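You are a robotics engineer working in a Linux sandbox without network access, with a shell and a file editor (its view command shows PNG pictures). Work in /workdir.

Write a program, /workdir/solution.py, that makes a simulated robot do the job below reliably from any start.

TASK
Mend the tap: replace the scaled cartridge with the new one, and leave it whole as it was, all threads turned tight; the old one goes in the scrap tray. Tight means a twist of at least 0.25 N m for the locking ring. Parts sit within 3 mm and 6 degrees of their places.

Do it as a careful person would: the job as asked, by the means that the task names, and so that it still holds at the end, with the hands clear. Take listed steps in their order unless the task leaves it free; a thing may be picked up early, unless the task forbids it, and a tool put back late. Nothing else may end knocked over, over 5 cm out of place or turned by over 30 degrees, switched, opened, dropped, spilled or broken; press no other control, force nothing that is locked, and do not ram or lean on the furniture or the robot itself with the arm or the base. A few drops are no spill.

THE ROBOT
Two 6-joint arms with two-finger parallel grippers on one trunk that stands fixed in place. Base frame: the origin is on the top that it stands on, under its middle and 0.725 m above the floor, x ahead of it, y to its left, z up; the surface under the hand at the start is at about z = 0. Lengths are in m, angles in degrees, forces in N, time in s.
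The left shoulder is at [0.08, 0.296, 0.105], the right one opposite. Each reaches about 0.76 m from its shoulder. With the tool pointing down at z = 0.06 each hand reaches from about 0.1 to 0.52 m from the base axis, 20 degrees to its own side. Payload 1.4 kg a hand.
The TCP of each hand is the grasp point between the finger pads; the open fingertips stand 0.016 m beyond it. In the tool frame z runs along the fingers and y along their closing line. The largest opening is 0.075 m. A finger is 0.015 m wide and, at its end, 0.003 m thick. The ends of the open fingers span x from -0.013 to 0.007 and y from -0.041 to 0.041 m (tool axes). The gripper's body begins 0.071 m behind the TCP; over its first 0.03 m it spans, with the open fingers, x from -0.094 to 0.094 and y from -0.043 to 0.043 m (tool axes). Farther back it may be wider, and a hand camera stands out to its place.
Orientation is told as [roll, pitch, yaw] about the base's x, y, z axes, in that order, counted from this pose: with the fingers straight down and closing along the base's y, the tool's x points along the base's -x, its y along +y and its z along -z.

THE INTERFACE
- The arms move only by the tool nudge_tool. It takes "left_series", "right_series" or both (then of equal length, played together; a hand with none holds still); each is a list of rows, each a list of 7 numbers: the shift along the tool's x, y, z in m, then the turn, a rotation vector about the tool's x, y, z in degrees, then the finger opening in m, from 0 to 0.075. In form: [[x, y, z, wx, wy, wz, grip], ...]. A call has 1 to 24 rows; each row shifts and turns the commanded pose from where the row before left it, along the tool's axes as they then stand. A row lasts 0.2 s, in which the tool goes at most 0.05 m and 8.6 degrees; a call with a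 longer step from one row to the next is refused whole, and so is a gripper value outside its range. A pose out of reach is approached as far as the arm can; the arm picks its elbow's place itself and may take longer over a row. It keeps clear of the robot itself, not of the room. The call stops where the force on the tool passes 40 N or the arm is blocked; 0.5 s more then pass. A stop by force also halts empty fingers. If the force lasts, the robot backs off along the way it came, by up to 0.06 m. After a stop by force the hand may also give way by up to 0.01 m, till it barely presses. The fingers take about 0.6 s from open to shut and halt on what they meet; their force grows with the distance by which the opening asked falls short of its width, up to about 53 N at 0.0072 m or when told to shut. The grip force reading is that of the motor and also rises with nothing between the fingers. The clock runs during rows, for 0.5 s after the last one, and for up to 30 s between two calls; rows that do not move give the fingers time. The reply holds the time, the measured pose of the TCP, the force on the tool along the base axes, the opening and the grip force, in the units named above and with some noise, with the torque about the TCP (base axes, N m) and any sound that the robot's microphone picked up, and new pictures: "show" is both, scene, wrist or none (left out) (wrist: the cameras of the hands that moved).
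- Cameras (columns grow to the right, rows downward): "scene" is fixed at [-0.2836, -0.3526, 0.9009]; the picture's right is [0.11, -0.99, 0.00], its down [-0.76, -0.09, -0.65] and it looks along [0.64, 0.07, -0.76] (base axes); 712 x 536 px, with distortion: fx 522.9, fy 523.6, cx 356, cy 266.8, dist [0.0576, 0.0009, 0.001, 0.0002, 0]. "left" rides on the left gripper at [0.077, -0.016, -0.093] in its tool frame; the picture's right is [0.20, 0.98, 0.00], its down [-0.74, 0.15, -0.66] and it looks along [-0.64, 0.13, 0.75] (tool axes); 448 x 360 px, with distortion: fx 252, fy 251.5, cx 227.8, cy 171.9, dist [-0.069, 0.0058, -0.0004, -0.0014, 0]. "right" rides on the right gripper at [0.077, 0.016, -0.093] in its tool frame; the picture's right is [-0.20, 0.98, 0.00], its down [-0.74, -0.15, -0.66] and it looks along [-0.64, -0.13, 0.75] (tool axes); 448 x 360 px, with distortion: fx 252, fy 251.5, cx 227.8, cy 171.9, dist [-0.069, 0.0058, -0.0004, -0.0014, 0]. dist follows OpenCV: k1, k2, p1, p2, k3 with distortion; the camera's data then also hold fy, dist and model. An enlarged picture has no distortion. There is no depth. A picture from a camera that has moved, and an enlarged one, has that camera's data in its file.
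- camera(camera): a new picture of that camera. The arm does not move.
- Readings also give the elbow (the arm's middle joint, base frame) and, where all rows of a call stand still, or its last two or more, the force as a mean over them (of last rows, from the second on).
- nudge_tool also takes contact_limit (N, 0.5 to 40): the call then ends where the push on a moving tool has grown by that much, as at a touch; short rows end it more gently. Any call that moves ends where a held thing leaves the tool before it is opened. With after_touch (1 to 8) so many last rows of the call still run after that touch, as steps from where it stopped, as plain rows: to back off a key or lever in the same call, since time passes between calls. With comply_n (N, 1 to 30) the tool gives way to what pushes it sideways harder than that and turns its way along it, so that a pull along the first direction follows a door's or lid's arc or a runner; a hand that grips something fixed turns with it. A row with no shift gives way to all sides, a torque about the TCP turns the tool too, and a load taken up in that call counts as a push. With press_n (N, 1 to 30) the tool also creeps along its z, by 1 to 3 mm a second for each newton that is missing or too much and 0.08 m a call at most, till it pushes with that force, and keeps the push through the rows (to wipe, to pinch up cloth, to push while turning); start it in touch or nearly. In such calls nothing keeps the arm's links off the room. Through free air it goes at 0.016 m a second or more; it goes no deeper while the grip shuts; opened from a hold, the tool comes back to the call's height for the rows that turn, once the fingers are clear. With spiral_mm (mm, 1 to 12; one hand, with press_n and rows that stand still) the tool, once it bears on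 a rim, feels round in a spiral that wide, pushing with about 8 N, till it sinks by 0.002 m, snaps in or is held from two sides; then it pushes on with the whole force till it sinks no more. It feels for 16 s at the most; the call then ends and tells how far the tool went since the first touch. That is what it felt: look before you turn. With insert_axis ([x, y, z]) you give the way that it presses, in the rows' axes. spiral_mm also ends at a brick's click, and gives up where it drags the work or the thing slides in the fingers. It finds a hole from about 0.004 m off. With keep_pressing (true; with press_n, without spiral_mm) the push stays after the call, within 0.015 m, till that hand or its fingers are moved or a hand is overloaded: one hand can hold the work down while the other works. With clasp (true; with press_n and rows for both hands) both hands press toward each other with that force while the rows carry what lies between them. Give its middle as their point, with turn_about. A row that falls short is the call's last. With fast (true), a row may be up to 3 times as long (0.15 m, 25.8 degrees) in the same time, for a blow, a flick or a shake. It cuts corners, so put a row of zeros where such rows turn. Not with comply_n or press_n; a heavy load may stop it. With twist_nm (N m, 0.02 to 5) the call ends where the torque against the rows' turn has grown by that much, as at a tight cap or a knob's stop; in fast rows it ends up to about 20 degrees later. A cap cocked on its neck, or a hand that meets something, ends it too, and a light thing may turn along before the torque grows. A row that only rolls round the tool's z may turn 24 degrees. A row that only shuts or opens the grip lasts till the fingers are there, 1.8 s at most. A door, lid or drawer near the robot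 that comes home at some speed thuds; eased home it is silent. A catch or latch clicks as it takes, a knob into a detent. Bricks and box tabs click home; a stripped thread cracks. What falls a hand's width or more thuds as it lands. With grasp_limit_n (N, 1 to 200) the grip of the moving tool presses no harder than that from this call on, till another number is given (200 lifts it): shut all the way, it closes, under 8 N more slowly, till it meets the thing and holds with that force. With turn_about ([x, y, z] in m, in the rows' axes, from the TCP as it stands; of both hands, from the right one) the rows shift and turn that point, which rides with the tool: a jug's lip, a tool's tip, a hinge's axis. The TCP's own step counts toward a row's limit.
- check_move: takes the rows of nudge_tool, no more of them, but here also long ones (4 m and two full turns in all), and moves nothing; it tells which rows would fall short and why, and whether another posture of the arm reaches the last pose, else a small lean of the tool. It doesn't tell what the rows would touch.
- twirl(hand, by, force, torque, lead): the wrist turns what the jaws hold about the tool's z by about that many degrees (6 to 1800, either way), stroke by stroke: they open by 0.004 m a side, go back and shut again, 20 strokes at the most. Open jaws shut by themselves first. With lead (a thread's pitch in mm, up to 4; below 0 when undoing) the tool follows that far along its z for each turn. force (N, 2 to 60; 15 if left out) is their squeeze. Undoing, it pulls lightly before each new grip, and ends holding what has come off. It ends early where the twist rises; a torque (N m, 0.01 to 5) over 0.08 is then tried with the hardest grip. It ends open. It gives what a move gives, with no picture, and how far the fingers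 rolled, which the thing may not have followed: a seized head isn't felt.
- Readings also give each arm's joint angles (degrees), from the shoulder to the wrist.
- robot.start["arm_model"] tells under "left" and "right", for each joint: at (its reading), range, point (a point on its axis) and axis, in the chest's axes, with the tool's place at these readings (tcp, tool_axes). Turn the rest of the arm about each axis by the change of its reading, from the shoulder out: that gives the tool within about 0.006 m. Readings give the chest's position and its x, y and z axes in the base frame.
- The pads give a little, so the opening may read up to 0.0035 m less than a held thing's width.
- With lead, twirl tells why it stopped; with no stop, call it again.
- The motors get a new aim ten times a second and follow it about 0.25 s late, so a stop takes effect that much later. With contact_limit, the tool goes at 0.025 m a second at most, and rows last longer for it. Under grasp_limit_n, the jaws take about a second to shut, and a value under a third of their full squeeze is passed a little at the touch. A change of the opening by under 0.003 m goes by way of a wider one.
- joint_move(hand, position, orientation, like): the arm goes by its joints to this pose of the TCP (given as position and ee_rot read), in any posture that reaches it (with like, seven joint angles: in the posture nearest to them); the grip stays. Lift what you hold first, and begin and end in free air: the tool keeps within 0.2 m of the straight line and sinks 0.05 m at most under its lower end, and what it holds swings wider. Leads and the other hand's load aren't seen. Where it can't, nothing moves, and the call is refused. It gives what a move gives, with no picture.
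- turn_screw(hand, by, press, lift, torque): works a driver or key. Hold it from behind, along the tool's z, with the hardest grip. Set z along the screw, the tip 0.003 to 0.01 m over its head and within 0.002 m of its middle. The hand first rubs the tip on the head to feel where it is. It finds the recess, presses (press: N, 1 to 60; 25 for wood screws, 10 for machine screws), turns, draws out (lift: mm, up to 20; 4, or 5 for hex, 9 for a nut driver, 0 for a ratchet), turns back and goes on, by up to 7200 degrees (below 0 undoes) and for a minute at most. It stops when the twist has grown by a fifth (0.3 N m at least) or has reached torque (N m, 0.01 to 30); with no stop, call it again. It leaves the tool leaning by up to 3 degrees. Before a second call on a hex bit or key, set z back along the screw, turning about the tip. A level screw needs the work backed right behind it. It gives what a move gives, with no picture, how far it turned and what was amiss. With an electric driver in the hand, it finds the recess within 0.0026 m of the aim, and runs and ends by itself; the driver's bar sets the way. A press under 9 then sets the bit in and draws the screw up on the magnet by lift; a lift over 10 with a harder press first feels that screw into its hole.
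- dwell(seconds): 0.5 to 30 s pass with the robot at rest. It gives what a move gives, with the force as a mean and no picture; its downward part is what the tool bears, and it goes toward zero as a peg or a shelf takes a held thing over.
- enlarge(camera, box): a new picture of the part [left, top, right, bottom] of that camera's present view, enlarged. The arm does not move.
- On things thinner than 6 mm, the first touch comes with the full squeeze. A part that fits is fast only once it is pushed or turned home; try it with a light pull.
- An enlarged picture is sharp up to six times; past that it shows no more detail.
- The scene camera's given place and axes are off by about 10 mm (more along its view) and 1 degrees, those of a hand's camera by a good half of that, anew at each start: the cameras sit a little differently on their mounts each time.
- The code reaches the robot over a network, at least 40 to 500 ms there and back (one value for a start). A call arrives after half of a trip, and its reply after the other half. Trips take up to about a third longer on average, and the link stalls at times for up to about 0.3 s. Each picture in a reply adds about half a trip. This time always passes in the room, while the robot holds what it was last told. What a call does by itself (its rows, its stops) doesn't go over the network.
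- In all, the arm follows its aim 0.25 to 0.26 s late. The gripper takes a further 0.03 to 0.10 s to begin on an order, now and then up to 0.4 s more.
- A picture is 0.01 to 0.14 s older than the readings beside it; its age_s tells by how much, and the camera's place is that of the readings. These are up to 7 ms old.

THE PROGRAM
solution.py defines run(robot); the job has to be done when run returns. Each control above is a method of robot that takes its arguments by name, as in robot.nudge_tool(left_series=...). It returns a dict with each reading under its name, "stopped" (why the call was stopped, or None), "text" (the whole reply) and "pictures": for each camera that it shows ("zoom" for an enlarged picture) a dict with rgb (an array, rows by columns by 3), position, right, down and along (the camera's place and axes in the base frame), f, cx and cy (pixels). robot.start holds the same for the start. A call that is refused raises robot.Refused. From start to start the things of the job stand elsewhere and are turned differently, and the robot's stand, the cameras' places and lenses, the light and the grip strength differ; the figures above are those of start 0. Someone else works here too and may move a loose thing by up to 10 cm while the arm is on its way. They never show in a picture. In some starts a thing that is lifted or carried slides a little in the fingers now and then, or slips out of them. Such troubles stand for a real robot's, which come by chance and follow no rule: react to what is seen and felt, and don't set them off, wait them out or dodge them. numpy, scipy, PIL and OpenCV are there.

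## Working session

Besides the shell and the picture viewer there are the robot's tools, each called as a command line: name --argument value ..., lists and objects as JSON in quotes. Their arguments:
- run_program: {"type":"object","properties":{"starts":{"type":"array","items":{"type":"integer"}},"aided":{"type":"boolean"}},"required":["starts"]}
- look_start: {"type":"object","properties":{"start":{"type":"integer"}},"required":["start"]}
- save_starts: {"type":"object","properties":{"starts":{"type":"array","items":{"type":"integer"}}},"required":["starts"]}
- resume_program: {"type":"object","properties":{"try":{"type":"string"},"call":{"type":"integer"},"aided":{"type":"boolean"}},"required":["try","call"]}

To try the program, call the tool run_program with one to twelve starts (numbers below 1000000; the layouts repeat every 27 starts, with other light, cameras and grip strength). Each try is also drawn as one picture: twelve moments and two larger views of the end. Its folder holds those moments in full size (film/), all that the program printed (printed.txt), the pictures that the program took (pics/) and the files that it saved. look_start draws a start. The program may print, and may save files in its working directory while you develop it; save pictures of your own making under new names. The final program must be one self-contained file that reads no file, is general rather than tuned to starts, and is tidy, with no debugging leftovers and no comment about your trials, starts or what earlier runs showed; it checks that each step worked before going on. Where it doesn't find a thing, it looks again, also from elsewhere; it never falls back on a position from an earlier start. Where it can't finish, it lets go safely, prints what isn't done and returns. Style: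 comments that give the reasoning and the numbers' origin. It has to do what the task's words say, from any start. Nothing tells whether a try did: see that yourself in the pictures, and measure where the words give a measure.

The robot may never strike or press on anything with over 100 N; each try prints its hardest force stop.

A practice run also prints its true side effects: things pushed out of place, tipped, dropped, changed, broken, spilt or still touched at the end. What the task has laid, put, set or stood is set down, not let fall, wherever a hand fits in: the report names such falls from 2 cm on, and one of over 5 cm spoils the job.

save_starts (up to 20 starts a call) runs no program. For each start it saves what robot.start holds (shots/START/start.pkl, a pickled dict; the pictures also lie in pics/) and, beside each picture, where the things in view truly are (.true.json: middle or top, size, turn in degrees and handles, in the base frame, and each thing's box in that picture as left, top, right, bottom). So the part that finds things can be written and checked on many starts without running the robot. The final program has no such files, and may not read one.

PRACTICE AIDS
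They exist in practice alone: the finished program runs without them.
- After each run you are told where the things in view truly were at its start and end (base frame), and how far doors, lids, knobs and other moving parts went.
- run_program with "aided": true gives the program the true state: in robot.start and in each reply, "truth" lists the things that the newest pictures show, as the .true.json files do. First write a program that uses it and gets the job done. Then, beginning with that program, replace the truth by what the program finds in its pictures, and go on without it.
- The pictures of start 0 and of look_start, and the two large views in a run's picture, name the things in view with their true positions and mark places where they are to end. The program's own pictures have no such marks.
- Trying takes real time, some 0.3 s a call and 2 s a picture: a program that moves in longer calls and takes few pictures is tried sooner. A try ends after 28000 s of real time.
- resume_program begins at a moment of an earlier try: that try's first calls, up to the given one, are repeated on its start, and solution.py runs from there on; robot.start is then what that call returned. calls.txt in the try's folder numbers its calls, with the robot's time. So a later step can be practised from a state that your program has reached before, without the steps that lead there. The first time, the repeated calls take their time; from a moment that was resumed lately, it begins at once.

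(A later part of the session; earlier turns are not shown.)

```bash
cd /workdir; cat dev/s2_fit.py
```

```text
# ---------------------------------------------------------------------------- outlines
# An outline is a function of the camera's place, in the thing's own frame, and gives a list
# of Edges. Its sizes are in millimetres.

class Edges:
    """Points on an edge, with the edge's direction and its outward side at each."""

    def __init__(self, points, along, outward, kind, seen=True):
        self.points, self.kind = points, kind
        self.along = np.broadcast_to(along, points.shape)
        self.outward = np.broadcast_to(outward, points.shape)
        self.seen = np.broadcast_to(seen, len(points)).copy()


def side(eye, start, end, top, bevel, kind, count):
    """The visible edge of a slab's rounded side, which runs anticlockwise from start to end."""
    start, end = np.array([*start, 0.0]), np.array([*end, 0.0])
    along = unit(end - start)
    out = np.cross(along, UP)
    points = np.linspace(start, end, count + 2)[1:-1] - bevel * out
    normal = unit(np.cross(points[0] + UP * top - eye, along))
    normal *= np.sign(normal @ out)
    height = top - bevel if normal[2] > 0 else bevel
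    return Edges(points + UP * height + bevel * normal, along, normal, kind)


def rim(eye, radius, z, kind, count, half=None, bevel=0.0, at=(0, 0)):
    """A level circle, or only its "near" or "far" half. A rounded one is seen where rays graze it."""
    out = compass(count)
    along = np.cross(UP, out)
    points = out * (radius - bevel) + [*at, z - bevel]
    normal = unit(np.cross(points - eye, along))
    normal *= np.sign((normal * out).sum(1))[:, None]
    far = ((points - eye) * out).sum(1) > 0
    return Edges(points + bevel * normal, along, normal, kind, half is None or far == (half == "far"))


def flanks(eye, radius, low, high, kind, count):
    """The two straight edges of an upright cylinder."""
    distance = length(eye[:2])
    angle = np.arctan2(eye[1], eye[0]) + np.arccos(min(1, radius / distance)) * np.repeat([-1, 1], count)
    out = np.stack([np.cos(angle), np.sin(angle), 0 * angle], 1)
    heights = np.tile(np.linspace(low, high, count), 2)
    return Edges(out * radius + np.outer(heights, UP), UP, out, kind, distance > radius)


def behind_post(edges, eye, radius, low, high):
    """Mark as unseen what an upright cylinder on the axis hides."""
    for edge in edges:
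        points, ray = edge.points, eye - edge.points
        span = np.sort((np.array([low, high]) - points[:, 2:]) / (ray[:, 2:] + 1e-9), 1)
        first, last = np.maximum(span[:, 0], 0), np.minimum(span[:, 1], 1)
        nearest = -(points[:, :2] * ray[:, :2]).sum(1) / (length(ray[:, :2]) ** 2 + 1e-9)
        gap = length((points + np.clip(nearest, first, last)[:, None] * ray)[:, :2])
        edge.seen &= (first >= last) | (gap > radius)
    return edges


def behind_box(edges, eye, low, high):
    """Mark as unseen what a box with these corners hides."""
    for edge in edges:
        span = np.sort((np.array([low, high])[:, None] - edge.points) / (eye - edge.points + 1e-9), 0)
        edge.seen &= np.maximum(span[0].max(1), 0) >= np.minimum(span[1].min(1), 1)
    return edges


def raised(outline, eye, z):
    """The edges of a thing whose foot is at this height."""
    edges = outline(eye - UP * z)
    for edge in edges:
        edge.points = edge.points + UP * z
    return edges


def stem_outline(eye):
    return [flanks(eye, 4.42, 48, 63, "any", 6), rim(eye, 4.42, 65.8, "any", 16, "far", 2.5)]


def neck_outline(eye):
    neck = [rim(eye, 12, 46, "bright", 32, "far", 1.1), flanks(eye, 12, 41, 44, "bright", 2)]
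    return behind_post(neck, eye, 5.5, 46, 67) + stem_outline(eye)


def cartridge_outline(eye, body, collar, foot):
    edges = [rim(eye, 17.5, foot, body, 48, "near"), flanks(eye, 17.5, 9, 33, body, 10),
             rim(eye, 17.5, 35.4, body, 48, "far", 1.1)]
    edges = behind_post(edges, eye, 13, 36, 47) + [rim(eye, 12, 35.4, collar, 32, "near")]
    return behind_post(edges, eye, 5.5, 46, 67) + neck_outline(eye)


def new_cartridge_outline(eye):
    return cartridge_outline(eye, "blue", "not blue", 7.35)  # the blue begins over a white foot


def old_cartridge_outline(eye):
    return cartridge_outline(eye, "any", "bright", 0)


def ring_outline(eye):
    return [rim(eye, 25, 26, "any", 64), rim(eye, 13, 26, "any", 40),
            rim(eye, 25, 0, "any", 64, "near"), flanks(eye, 25, 2, 23, "any", 6)]


def dome_outline(eye):
    return [rim(eye, 28.5, 33.15, "any", 64, "far", 4.15), rim(eye, 12.96, 35.4, "any", 40),
            rim(eye, 28.5, 0, "any", 64, "near"), flanks(eye, 28.5, 2, 29, "any", 6)]


def handle_outline(eye):
    """The hub, the lever along -y, and the blue and the red dot on it."""
    hub = rim(eye, 21.35, 24.8, "any", 64, "far", 1.5)
    hub.seen &= (hub.points[:, 1] > 0) | (np.abs(hub.points[:, 0]) > 14)
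    corners = [(-10.8, -26), (-10.8, -77.85), (10.8, -77.85), (10.8, -26)]
    lever = [side(eye - UP * 17.3, a, b, 8.2, 3, "any", count) for a, b, count in zip(corners, corners[1:], (14, 6, 14))]
    for edge in lever:
        edge.points = edge.points + UP * 17.3
    dots = [rim(eye, 3, 25.9, kind, 16, at=(x, -62.85)) for x, kind in ((5, "blue"), (-5, "red"))]
    return [hub] + lever + dots


def plate_outline(eye):
    """The blue plate, its two lugs along x and their bolts, as far as the tap's body leaves them in view."""
    edges = []
    for sign in (1, -1):
        for start, end, top, count in (((45, -45), (45, -14), 6, 10), ((45, 14), (45, 45), 6, 10),
                                       ((45, 45), (-45, 45), 6, 30), ((49, -12.15), (67.45, -12.15), 3.8, 7),
                                       ((67.45, -12.15), (67.45, 12.15), 3.8, 8), ((67.45, 12.15), (49, 12.15), 3.8, 7)):
            edges.append(side(eye, sign * np.array(start), sign * np.array(end), top, 1.3, "blue", count))
        edges.append(rim(eye, 4.5, 6.8, "bright", 12, "far", at=(sign * 57.3, 0)))
    behind_box(edges, eye, (-43, -43, 0), (43, 43, 6))
    behind_box(edges, eye, (-19, -103, 18), (19, 0, 54))  # the spout
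    return behind_post(edges, eye, 32, 0, 62)


# One finger, going round from its inner root over the tip to its outer root; y counts from the pad.
FINGER = np.array([[-26.2, 0.4, -10.5], [-5.1, -0.1, 13.4], [5.6, 0.2, 14.2],
                   [6.5, 2.6, 13.9], [6.6, 7.5, -13.5], [6.7, 19.9, -43.6]])


def fingers_outline(eye, opening):
    edges = []
    for sign in (-1, 1):
        corners = (FINGER + [0, opening / MM / 2, 0]) * [1, sign, 1]
        for start, end, count in zip(corners, corners[1:], (14, 5, 2, 10, 10)):
            points, along = np.linspace(start, end, count + 2)[1:-1], unit(end - start)
            edges.append(Edges(points, along, unit(-sign * np.cross(points - eye, along)), "dark"))
    return edges


def finger_points(opening):
    """The corners of the two fingers up to their roots, in the tool's frame."""
    corners = np.vstack([FINGER, [[7, 35, -70], [-40, 0, -45]]]) * MM + [0, opening / 2, 0]
    return corners, corners * [1, -1, 1]


# ---------------------------------------------------------------------------- fitting

def project(view, outline, pose):
    """For each kind of edge: its points that are in sight, their pixels and their outward normals."""
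    edges = outline(apply(inverse(pose), view.eye) / MM)
    for kind in sorted({edge.kind for edge in edges if edge.seen.any()}):
        points, along, outward = (MM * np.concatenate([getattr(edge, name)[edge.seen] for edge in edges
                                                       if edge.kind == kind])
                                  for name in ("points", "along", "outward"))
        pixels, ahead, outside = (view.pixels(apply(pose, points + 0.1 * step)) for step in (0, along, outward))
        normals = unit(ahead - pixels + 1e-9)[:, ::-1] * [1, -1]
        yield kind, points, pixels, normals * np.sign((normals * (outside - pixels)).sum(1))[:, None]


def nearest_rise(image, pixels, normals, reach):
    """How far along each normal the image rises most, near ones preferred, and how steeply."""
    steps = np.arange(-np.ceil(reach) - 4, np.ceil(reach) + 5)
    lines = pixels[:, None] + steps[None, :, None] * normals[:, None]
    across = (normals[:, ::-1] * [1, -1])[:, None]
    profile = sum(sample(image, lines + k * across) for k in (-1.5, 0, 1.5)) / 3
    slope = ndimage.gaussian_filter1d(profile, 1.0, axis=1, order=1)
    if slope.ndim == 3:
        slope = length(slope)
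    merit = slope * np.exp(-0.5 * (steps / (1.2 * reach)) ** 2) * (np.abs(steps) <= reach)
    merit *= slope >= ndimage.maximum_filter1d(slope, 3, axis=1)
    line, best = np.arange(len(pixels)), np.clip(np.argmax(merit, 1), 1, len(steps) - 2)
    before, peak, after = (slope[line, best + k] for k in (-1, 0, 1))
    between = np.clip(0.5 * (before - after) / np.minimum(before - 2 * peak + after, -1e-6), -1, 1)
    return steps[best] + between, merit[line, best]


def slide(view, outline, pose, span):
    """The pose, moved across the line of sight to where its edges of known sense match best."""
    scale = view.scale(place(pose))
    stride = max(1.0, span * scale / 20)
    moves = grid((0, 0), span * scale, stride)[..., :2].reshape(-1, 1, 2)
    score = np.zeros(len(moves))
    for kind, _, pixels, normals in project(view, outline, pose):
        if kind != "any":
            width = max(2.0, 1.5 * stride)
            image, tried = cv2.GaussianBlur(view.contrast(kind), (0, 0), width / 2), pixels + moves
            rise = sample(image, tried + width * normals) - sample(image, tried - width * normals)
            score += (np.clip(rise, -40, 60) * view.shows(tried)).sum(1)  # no single edge may decide
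    return shift(*view.pose[:3, :2] @ moves[np.argmax(score), 0] / scale) @ pose


def fit(view, outline, guess, play, reach=0.005, pivot=None):
    """Move an outline onto the edges in a picture.

    play is how far the guess may be off along and about the axes of the pivot (its own, if
    none is given). Returns the pose, and which share and number of the points in sight lie
    on an edge of the picture.
    """
    pivot = guess if pivot is None else pivot
    play, change = np.array(play, float), np.zeros(6)
    scale = view.scale(place(guess))

    def posed(change):
        step = change * play
        return pivot @ shift(*step[:3]) @ turn(*step[3:]) @ inverse(pivot) @ guess

    def misses(change):
        return ((view.pixels(apply(posed(change), points)) - targets) * normals).sum(1)

    for search in np.clip(np.geomspace(reach, 0.0007, 6) * scale, 1.5, 60):
        found = []
        for kind, points, pixels, normals in project(view, outline, posed(change)):
            offset, slope = nearest_rise(view.contrast(kind), pixels, normals, search)
            # The cameras' grain gives slopes of up to 1.5 grey levels a pixel.
            weight = np.clip((slope - 1.5) / 3, 0, 1)
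            keep = view.shows(pixels, 3)
            found.append([item[keep] for item in (points, pixels + offset[:, None] * normals, normals, weight)])
        points, targets, normals, weights = (np.concatenate(item) for item in zip(*found))
        if len(points) < 12:
            return guess, 0.0, 0
        for tolerance in np.maximum(0.5, search * np.array([0.6, 0.6, 0.25, 0.25, 0.25])):
            miss = misses(change)
            slopes = np.stack([(misses(change + 1e-3 * axis) - miss) / 1e-3 for axis in np.eye(6)], 1)
            # Wrong edges fade out; neighbouring points err alike, so four count as one.
            weight = weights / (1 + (miss / tolerance) ** 2) ** 2 / tolerance ** 2 / 4
            change -= np.linalg.solve(slopes.T @ (weight[:, None] * slopes) + np.eye(6),
                                      slopes.T @ (weight * miss) + change)
    matched = (np.abs(misses(change)) < max(0.7, 0.0003 * scale)) & (weights > 0)
    return posed(change), matched.mean(), matched.sum()


# ---------------------------------------------------------------------------- the parts

class Part:
    """A part of the tap. Its frame is at the middle of its foot; sizes are given in millimetres.

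    grip: the TCP's height over the foot, such that the fingertips, 16 mm lower, stay clear of
        the table and of the spout. seat: the foot's height on the tap. entry: the foot's
        height where the part begins to be guided. circles: radius and height of what shows
        of it from above.
    """

    def __init__(self, name, outline, radius, height, grip, seat, entry, circles):
        self.name, self.outline = name, outline
        self.radius, self.height, self.grip = radius * MM, height * MM, grip * MM
        self.seat, self.entry, self.circles = seat * MM, entry * MM, np.array(circles) * MM

    def blocks(self):
        """Sets of points whose hulls together hold the part."""
        foot = compass(24) * self.radius
        if self in (OLD, NEW):
            return [np.vstack([foot, foot + UP * 0.036, foot * 0.25 + UP * self.height])]
        body = np.vstack([foot, foot + UP * self.height])
        lever = np.array([[x, y, z] for x in (-12, 12) for y in (-79, 0) for z in (16, 27)]) * MM
        return [body, lever] if self is HANDLE else [body]


CARTRIDGE = dict(radius=17.5, height=66, grip=39, seat=42, entry=62, circles=[(17.3, 35), (11.7, 45.5), (4, 65)])
OLD = Part("scaled cartridge", old_cartridge_outline, **CARTRIDGE)
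NEW = Part("new cartridge", new_cartridge_outline, **CARTRIDGE)
RING = Part("locking ring", ring_outline, 25, 26, grip=22, seat=56, entry=67, circles=[(25, 26), (13, 26)])
DOME = Part("cover dome", dome_outline, 28.5, 36, grip=24, seat=52, entry=82, circles=[(28, 32), (13, 35.4)])
HANDLE = Part("handle", handle_outline, 22, 27, grip=22, seat=89, entry=108, circles=[(21, 25)])


def tap_outline(stack, trusted=True):
    """The outline of the tap with these parts on it; the top one only hides, unless it is trusted."""
    def outline(eye):
        edges = plate_outline(eye)
        known = stack if trusted else stack[:-1]
        if DOME not in stack:
            edges.append(rim(eye, 28, 52, "brass", 64, "near" if RING in stack else None))
            behind_post(edges, eye, 22, 53, 63)  # the thread
        if HANDLE in known:
            top = raised(handle_outline, eye, HANDLE.seat / MM)
        elif known and HANDLE not in stack:
            top = raised(stem_outline if RING in stack else neck_outline, eye, NEW.seat / MM)
        else:
            top = []
        for part in stack:
            behind_post(edges, eye, part.radius / MM + 2, part.seat / MM, (part.seat + part.height) / MM + 2)
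        if HANDLE in stack:
            behind_box(edges, eye, (-14, -81, 104), (14, 0, 117))
        return edges + top
    return outline


# ---------------------------------------------------------------------------- searching

def peaks(score, spacing, least, count):
    """The cells of the highest local maxima."""
    cells = np.argwhere((score >= ndimage.maximum_filter(score, spacing)) & (score > least))
    return [tuple(cell) for cell in sorted(cells, key=lambda cell: -score[tuple(cell)])[:count]]


TABLE_CELL = 0.005
TABLE = grid((0.25, 0), 0.85, TABLE_CELL)  # all that the arms can reach


def blue_spots(view):
    """Places on the table with something blue. The leaflet's drawings have no wood round them."""
    blue, wood = (view.from_above(view.colour(name), TABLE + UP * 0.01) for name in ("blue", "wood"))
    blue, wood = ndimage.gaussian_filter(blue, 2.0), ndimage.uniform_filter(wood, 25)
    return [TABLE[cell] for cell in peaks(blue * (wood > 0.15), 9, 0.12, 5)]


def guess_tap(view, near):
    """Where about this place the plate's shape best matches the blue; it may be half a turn off."""
    cell = 0.002
    area = grid(near, 0.16, cell, 0.005)
    image = view.from_above(view.colour("blue") - 0.5 * view.colour("wood"), area).astype(np.float32)
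    spots = grid((0, 0), 0.084, cell).reshape(-1, 3)
    best = (-np.inf, None)
    for yaw in range(0, 360, 6):
        local = apply(turn(z=-yaw), spots) / MM
        x, y = np.abs(local[:, :2]).T
        outside = np.minimum(np.maximum(x - 45, y - 45), np.maximum(x - 67, y - 12))
        # Chrome mirrors both blue and wood, so what lies behind the tap tells nothing.
        marks = [Edges(local + UP * 5, UP, UP, "blue", outside < 14)]
        eye = apply(turn(z=-yaw), view.eye - near) / MM
        behind_box(behind_post(marks, eye, 29, 0, 110), eye, (-15, -100, 20), (15, 0, 116))
        pattern = (np.where(outside < 0, 1, -0.5) * marks[0].seen).reshape(-1, int(len(spots) ** 0.5))
        score = cv2.matchTemplate(image, pattern.astype(np.float32), cv2.TM_CCORR) / np.abs(pattern).sum() ** 0.5
        row, column = np.array(np.unravel_index(np.argmax(score), score.shape)) + len(pattern) // 2
        if score.max() > best[0]:
            best = (score.max(), shift(*area[row, column, :2]) @ turn(z=yaw))
    return best[1]


def measure_tap(view, guess, stack):
    """Fit the tap to a rough guess. Returns its pose, or None if the picture does not bear it out."""
    fits = []
    for flip in (0, 180):
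        pose = slide(view, tap_outline(stack, False), guess @ turn(z=flip), 0.015)
        pose, _, _ = fit(view, tap_outline(stack, False), pose, [0.012] * 3 + [3, 3, 6], 0.007)
        fits.append(fit(view, tap_outline(stack), pose, [0.004] * 3 + [1.5] * 3, 0.004))
    pose, share, count = max(fits, key=lambda result: result[1])
    return pose if share > 0.5 and count > 50 else None


def round_spots(view, part, near, half):
    """Places about this one where edges, of either sense, run round the part's circles."""
    cell, scores = 0.001, []
    heights = np.linspace(-0.012, 0.012, 5)  # the table's height, as the hand's camera sees it, errs so much
    x, y = np.moveaxis(grid((0, 0), 0.032, cell)[..., :2], -1, 0)
    for height in heights:
        score = 0
        for radius, z in part.circles:
            pixels = view.pixels(grid(near, half, cell, height + z))
            image = sample(view.rgb, pixels)
            dx, dy = (ndimage.gaussian_filter(image, (1, 1, 0), order=order) for order in ((1, 0, 0), (0, 1, 0)))
            # An edge's doubled angle is the same for both senses. The wood's grain, under
            # 4 grey levels a millimetre, hardly counts.
            weight = ndimage.minimum_filter(view.shows(pixels), 5) / ((dx * dx + dy * dy).sum(2) + 3 * 4 ** 2)
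            band = np.exp(-0.5 * ((np.hypot(x, y) - radius) / 0.0007) ** 2)
            for field, wave in (((dx * dx - dy * dy).sum(2), np.cos), (2 * (dx * dy).sum(2), np.sin)):
                score = score + cv2.filter2D(field * weight, -1, band * wave(2 * np.arctan2(y, x)) / band.sum())
        scores.append(score / len(part.circles))
    area, level = grid(near, half, cell), np.argmax(scores, 0)
    return [area[spot] + UP * heights[level[spot]] for spot in peaks(np.max(scores, 0), 15, 0.15, 4)]


def lever_yaw(view, pose):
    """The turn of a handle standing here: its lever covers the wood and bears the two dots."""
    yaws = np.arange(0, 360, 2)

    def seen(image, points):
        return view.from_above(image, np.array([apply(pose @ turn(z=yaw), points) for yaw in yaws]))

    lever = MM * np.array([[x, y, 26] for x in (-7, 0, 7) for y in range(-72, -25, 6)])
    blue, red = (seen(view.colour(name), MM * np.array([[x, y, 26] for y in range(-68, -56, 2)]))
                 for name, x in (("blue", 5), ("red", -5)))
    return yaws[np.argmax(seen(1 - view.colour("wood"), lever).mean(1) + (blue + red).max(1))]


def has_colour(view, part, pose):
    """Tell the parts of like shape apart: only the ring is brass and only the new cartridge blue."""
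    radius, z = (0.015, 0.035) if part in (OLD, NEW) else (0.018, part.height)
    pixels = view.pixels(apply(pose, compass(24) * radius + UP * z))[None]
    name, owner = ("blue", NEW) if part in (OLD, NEW) else ("brass", RING)
    return (sample(view.colour(name), pixels).mean() > 0.3) == (part is owner)


def find_tray(view):
    """The middle of the largest red patch on the table, and which share of the tray that is."""
    area = TABLE + UP * 0.015
    labels, count = ndimage.label(ndimage.binary_closing(view.from_above(view.colour("red"), area) > 0.5))
    if not count:
        return None, 0.0
    patch = area[labels == 1 + np.argmax(np.bincount(labels.ravel())[1:])][:, :2].astype(np.float32)
    middle, _, _ = cv2.minAreaRect(patch)
    return np.array([*middle, 0.0]), cv2.contourArea(cv2.convexHull(patch)) / (0.13 * 0.11)
```

```bash
cd /workdir; cat dev/s3_arm.py
```

```text
# ---------------------------------------------------------------------------- the robot

WIDE_OPEN = 0.075
HIGH = 0.165  # the TCP's height on the way: a held part passes 25 mm over whatever stands on the table


class Camera:
    """One of the robot's cameras."""

    def __init__(self, robot, name):
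        self.robot, self.name = robot, name
        self.correction = np.eye(4)
        self.wide = View(robot.start["pictures"][name])

    def taken(self, picture, wood=None):
        return View(picture, self.correction, wood)

    def look(self):
        self.wide = self.taken(self.robot.camera(camera=self.name)["pictures"][self.name])
        return self.wide

    def enlarge(self, box):
        picture = self.robot.enlarge(camera=self.name, box=[int(round(edge)) for edge in box])["pictures"]["zoom"]
        return self.taken(picture, self.wide.wood)

    def zoom(self, points):
        """An enlarged picture that holds these points, as far as the camera sees them."""
        size = self.wide.size
        pixels = np.clip(self.wide.pixels(points), 0, size)
        low, high = pixels.min(0), pixels.max(0)
        half = size / 2 * np.clip(((high - low) / size).max(), 1 / 6, 1)  # sharp up to six times
        middle = np.clip((low + high) / 2, half, size - half)
        return self.enlarge([*(middle - half), *(middle + half)])


class Arm(Camera):
    """An arm with its hand and the camera on it."""

    def __init__(self, robot, name):
        super().__init__(robot, name)
        self.reply = robot.start
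        self.opening = WIDE_OPEN  # as ordered
        self.held = None          # the part between the fingers,
        self.hold = None          # and its pose in the tool's frame
        self.inward = 1 if name == "right" else -1  # the sense of a swing toward the other arm
        self.read_pose()
        self.given_mount = inverse(self.pose) @ self.wide.pose
        self.calibrated = False
        model, joints = robot.start["arm_model"][name], [0, 1, 3, 4, 5, 6]  # the third one is a dummy
        chest = np.array(robot.start["chest position"])
        self.rest, self.limits = np.array(model["at"])[joints], np.array(model["range"])[joints]
        self.pivots, self.axes = np.array(model["point"])[joints] + chest, unit(np.array(model["axis"])[joints])
        self.rest_pose = frame(Rotation.from_matrix(np.array(model["tool_axes"]).T).as_matrix(), model["tcp"] + chest)
        self.base = self.pivots[0] * [1, 1, 0]

    # ---- seeing

    def read_pose(self):
        axes = Rotation.from_euler("xyz", self.reply[self.name + "_ee_rot"], degrees=True).as_matrix()
        self.pose = frame(axes @ HANGING, self.reply[self.name + "_position"])

    @property
    def width(self):
        return self.reply[self.name + "_opening"]

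    def taken(self, picture, wood=None):
        view = super().taken(picture, wood)
        self.pose = view.pose @ inverse(self.given_mount @ self.correction)
        if self.calibrated:
            for finger in finger_points(self.width):
                view.hide(apply(self.pose, finger))
        return view

    def zoom(self, points):
        self.wide.pose = self.pose @ self.given_mount @ self.correction
        return super().zoom(points)

    def mask_held(self, view):
        if self.held:
            for block in self.held.blocks():
                view.hide(apply(self.pose @ self.hold, block))
        return view

    def calibrate(self):
        """Find where the camera truly sits, some 6 mm off its given place, from the open fingers."""
        if self.calibrated:
            return
        view = self.enlarge([100, 90, 348, 290])  # where the fingers show
        view.pose = self.given_mount

        def outline(eye):
            return fingers_outline(eye, self.width)

        guess = slide(view, outline, np.eye(4), 0.016)
        tool, share, _ = fit(view, outline, guess, [0.006, 0.004, 0.006, 0.6, 0.6, 0.6], 0.005)
        if share > 0.6:
            self.correction = inverse(self.given_mount) @ inverse(tool) @ self.given_mount
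            self.calibrated = True

    # ---- reach

    def reaches(self, pose):
        """Whether the joints can take this pose with 2 degrees to spare, by damped Newton steps."""
        joints = self.rest.astype(float)
        joints[0], joints[5] = self.polar(pose)[0], -self.polar(pose)[5]
        for _ in range(30):
            chain, pivots, axes = np.eye(4), [], []
            for pivot, axis, angle in zip(self.pivots, self.axes, joints - self.rest):
                pivots.append(apply(chain, pivot))
                axes.append(chain[:3, :3] @ axis)
                chain = chain @ shift(*pivot) @ turn(*axis * angle) @ shift(*-pivot)
            tool = chain @ self.rest_pose
            error = np.r_[place(pose) - place(tool), 0.2 * np.radians(angles(pose @ inverse(tool)))]
            if length(error) < 1e-4:
                return bool(np.all((joints > self.limits[:, 0] + 2) & (joints < self.limits[:, 1] - 2)))
            slopes = np.hstack([np.cross(axes, place(tool) - pivots), 0.2 * np.array(axes)])
            step = np.degrees(np.linalg.solve(slopes @ slopes.T + 1e-5 * np.eye(6), slopes @ error))
            joints += step * min(1, 20 / np.abs(step).max())
        return False

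    def polar(self, pose):
        """Bearing, radius and height from the arm's base; then outward lean, side lean and roll."""
        offset = place(pose) - self.base
        bearing = heading(offset)
        axes = (turn(z=-bearing) @ pose)[:3, :3] @ HANGING
        pitch, lean, roll = Rotation.from_matrix(axes).as_euler("YXZ", degrees=True)
        return np.array([bearing, length(offset[:2]), offset[2], -pitch, lean, roll])

    def from_polar(self, bearing, radius, z, outward, lean=0.0, roll=0.0):
        return (shift(*self.base) @ turn(z=bearing) @ shift(radius, 0, z)
                @ turn(y=-outward) @ turn(x=lean) @ turn(z=roll) @ frame(HANGING))

    def leaned(self, pose, about=None):
        """The pose, leaned outward about a point as little as brings it in reach: pointing
        straight down, the hand gets no higher than 0.16 and no farther than 0.45."""
        about = place(pose) if about is None else about
        axis = np.cross(unit((place(pose) - self.base) * [1, 1, 0]), UP)
        for angle in [0, 1, 2, 3, *range(5, 60, 3)]:
            tried = shift(*about) @ turn(*axis * angle) @ shift(*-about) @ pose
            if self.reaches(tried):
                return tried
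        return pose

    def above(self, pose):
        """The pose at the height of travel over another."""
        bearing, radius, z, outward, _, roll = self.polar(pose)
        return self.leaned(self.from_polar(bearing, radius, max(z, HIGH), max(outward, 10), 0, roll))

    def route(self, start, goal):
        """Poses that lead up, in, round, out and down: a swing at over 0.25 could brush the leaflet."""
        first, last = self.polar(self.above(start)), self.polar(self.above(goal))
        stations = [self.polar(start), first, last, self.polar(goal)]
        if abs(last[0] - first[0]) > 15 or abs(last[5] - first[5]) > 40:
            radius = np.clip(min(first[1], last[1]), 0.18, 0.25)
            stations[2:2] = [np.array([end[0], radius, HIGH, 12, 0, end[5]]) for end in (first, last)]
        poses = []
        for a, b in zip(stations, stations[1:]):
            pace = (np.abs(b - a) / [8, 0.04, 0.04, 8, 8, 8]).max()
            pace = max(pace, abs(b[0] + b[5] - a[0] - a[5]) / 8)
            poses += [self.from_polar(*step) for step in np.linspace(a, b, int(pace + 0.9) + 1)[1:]]
        return poses

    def free(self, poses):
        """Whether the robot would let the hand follow these poses without meeting its own body."""
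        kept = [pose for k, pose in enumerate(poses) if k % 3 == 0 or k >= len(poses) - 10][-24:]
        try:
            return "short" not in self.robot.check_move(**{self.name + "_series": self.rows(kept, 9, 999)})["text"]
        except self.robot.Refused:
            return False

    # ---- moving

    def rows(self, poses, step, spin):
        """Rows that lead from the present pose through these, in steps of at most this size."""
        rows, now = [], self.pose
        for pose in poses:
            origin, change = now, inverse(now) @ pose
            count = max(1, int(np.ceil(max(length(place(change)) / step, length(angles(change)) / spin))))
            for share in np.arange(1, count + 1) / count:
                then = origin @ shift(*place(change) * share) @ turn(*angles(change) * share)
                rows.append(self.row(*place(inverse(now) @ then), *angles(inverse(now) @ then)))
                now = then
        return rows

    def row(self, x=0, y=0, z=0, wx=0, wy=0, wz=0):
        return [float(value) for value in (x, y, z, wx, wy, wz, self.opening)]

    def play(self, rows, **options):
        """Run rows. Returns whether a limit given among the options stopped them."""
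        for first in range(0, len(rows), 24):
            self.reply = self.robot.nudge_tool(**{self.name + "_series": rows[first:first + 24]}, **options)
            self.read_pose()
            if self.held and self.width < 2 * self.held.radius - 0.006:  # the pads give 3.5 mm at most
                raise Slipped(f"the {self.held.name} left the fingers")
            if self.reply["stopped"]:
                if "contact_limit" in options or "twist_nm" in options:
                    return True
                raise Trouble(f"the {self.name} hand was stopped: {self.reply['stopped']}")
        return False

    def move(self, poses, step=0.045, **options):
        return self.play(self.rows(poses, step, 8.5), **options)

    def settle(self, goal, tolerance=0.001, tries=3, step=0.02):
        """Go to a pose. Friction leaves the hand millimetres short, so order the rest anew."""
        for _ in range(tries):
            miss = inverse(self.pose) @ goal
            if length(place(miss)) < tolerance and length(angles(miss)) < 800 * tolerance:
                break
            self.move([goal], step)

    def travel(self, goal):
        self.move(self.route(self.pose, goal) or [goal])
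        if length(place(self.pose) - place(goal)) > 0.025:
            self.move([goal])
        if length(place(self.pose) - place(goal)) > 0.025:
            raise Trouble(f"the {self.name} hand cannot get to where it is needed")

    def press(self, direction, depth, force):
        """Go along a direction until the hand stalls against something; whether it did."""
        line, stalled = self.pose, False
        while not stalled and (place(self.pose) - place(line)) @ direction < depth:
            before = place(self.pose) @ direction
            ahead = before - place(line) @ direction + (force + 10) * MM  # the arm gives about 1 mm a newton
            self.move([shift(*direction * ahead) @ line], 0.004, contact_limit=force)
            # A stop alone proves nothing, for the joints' friction shows in the force too.
            stalled = place(self.pose) @ direction - before < 0.0012
        return stalled

    def open(self, opening):
        self.held, self.opening = None, min(opening, WIDE_OPEN)
        self.play([self.row()])

    def close(self, part, pose, force=30):
        """Shut the fingers on a part that stands at this pose."""
        hold = inverse(self.pose) @ pose
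        self.opening = 0.0
        self.play([self.row()], grasp_limit_n=force)
        if abs(self.width - 2 * part.radius + 0.001) > 0.004:
            self.open(2 * part.radius + 0.016)
            raise Slipped(f"the fingers did not close on the {part.name}")
        # The pads put the part's axis midway between them and parallel to them.
        hold = turn(x=-np.degrees(np.arctan2(hold[1, 2], -hold[2, 2]))) @ hold
        self.held, self.hold = part, shift(y=-hold[1, 3]) @ hold
```

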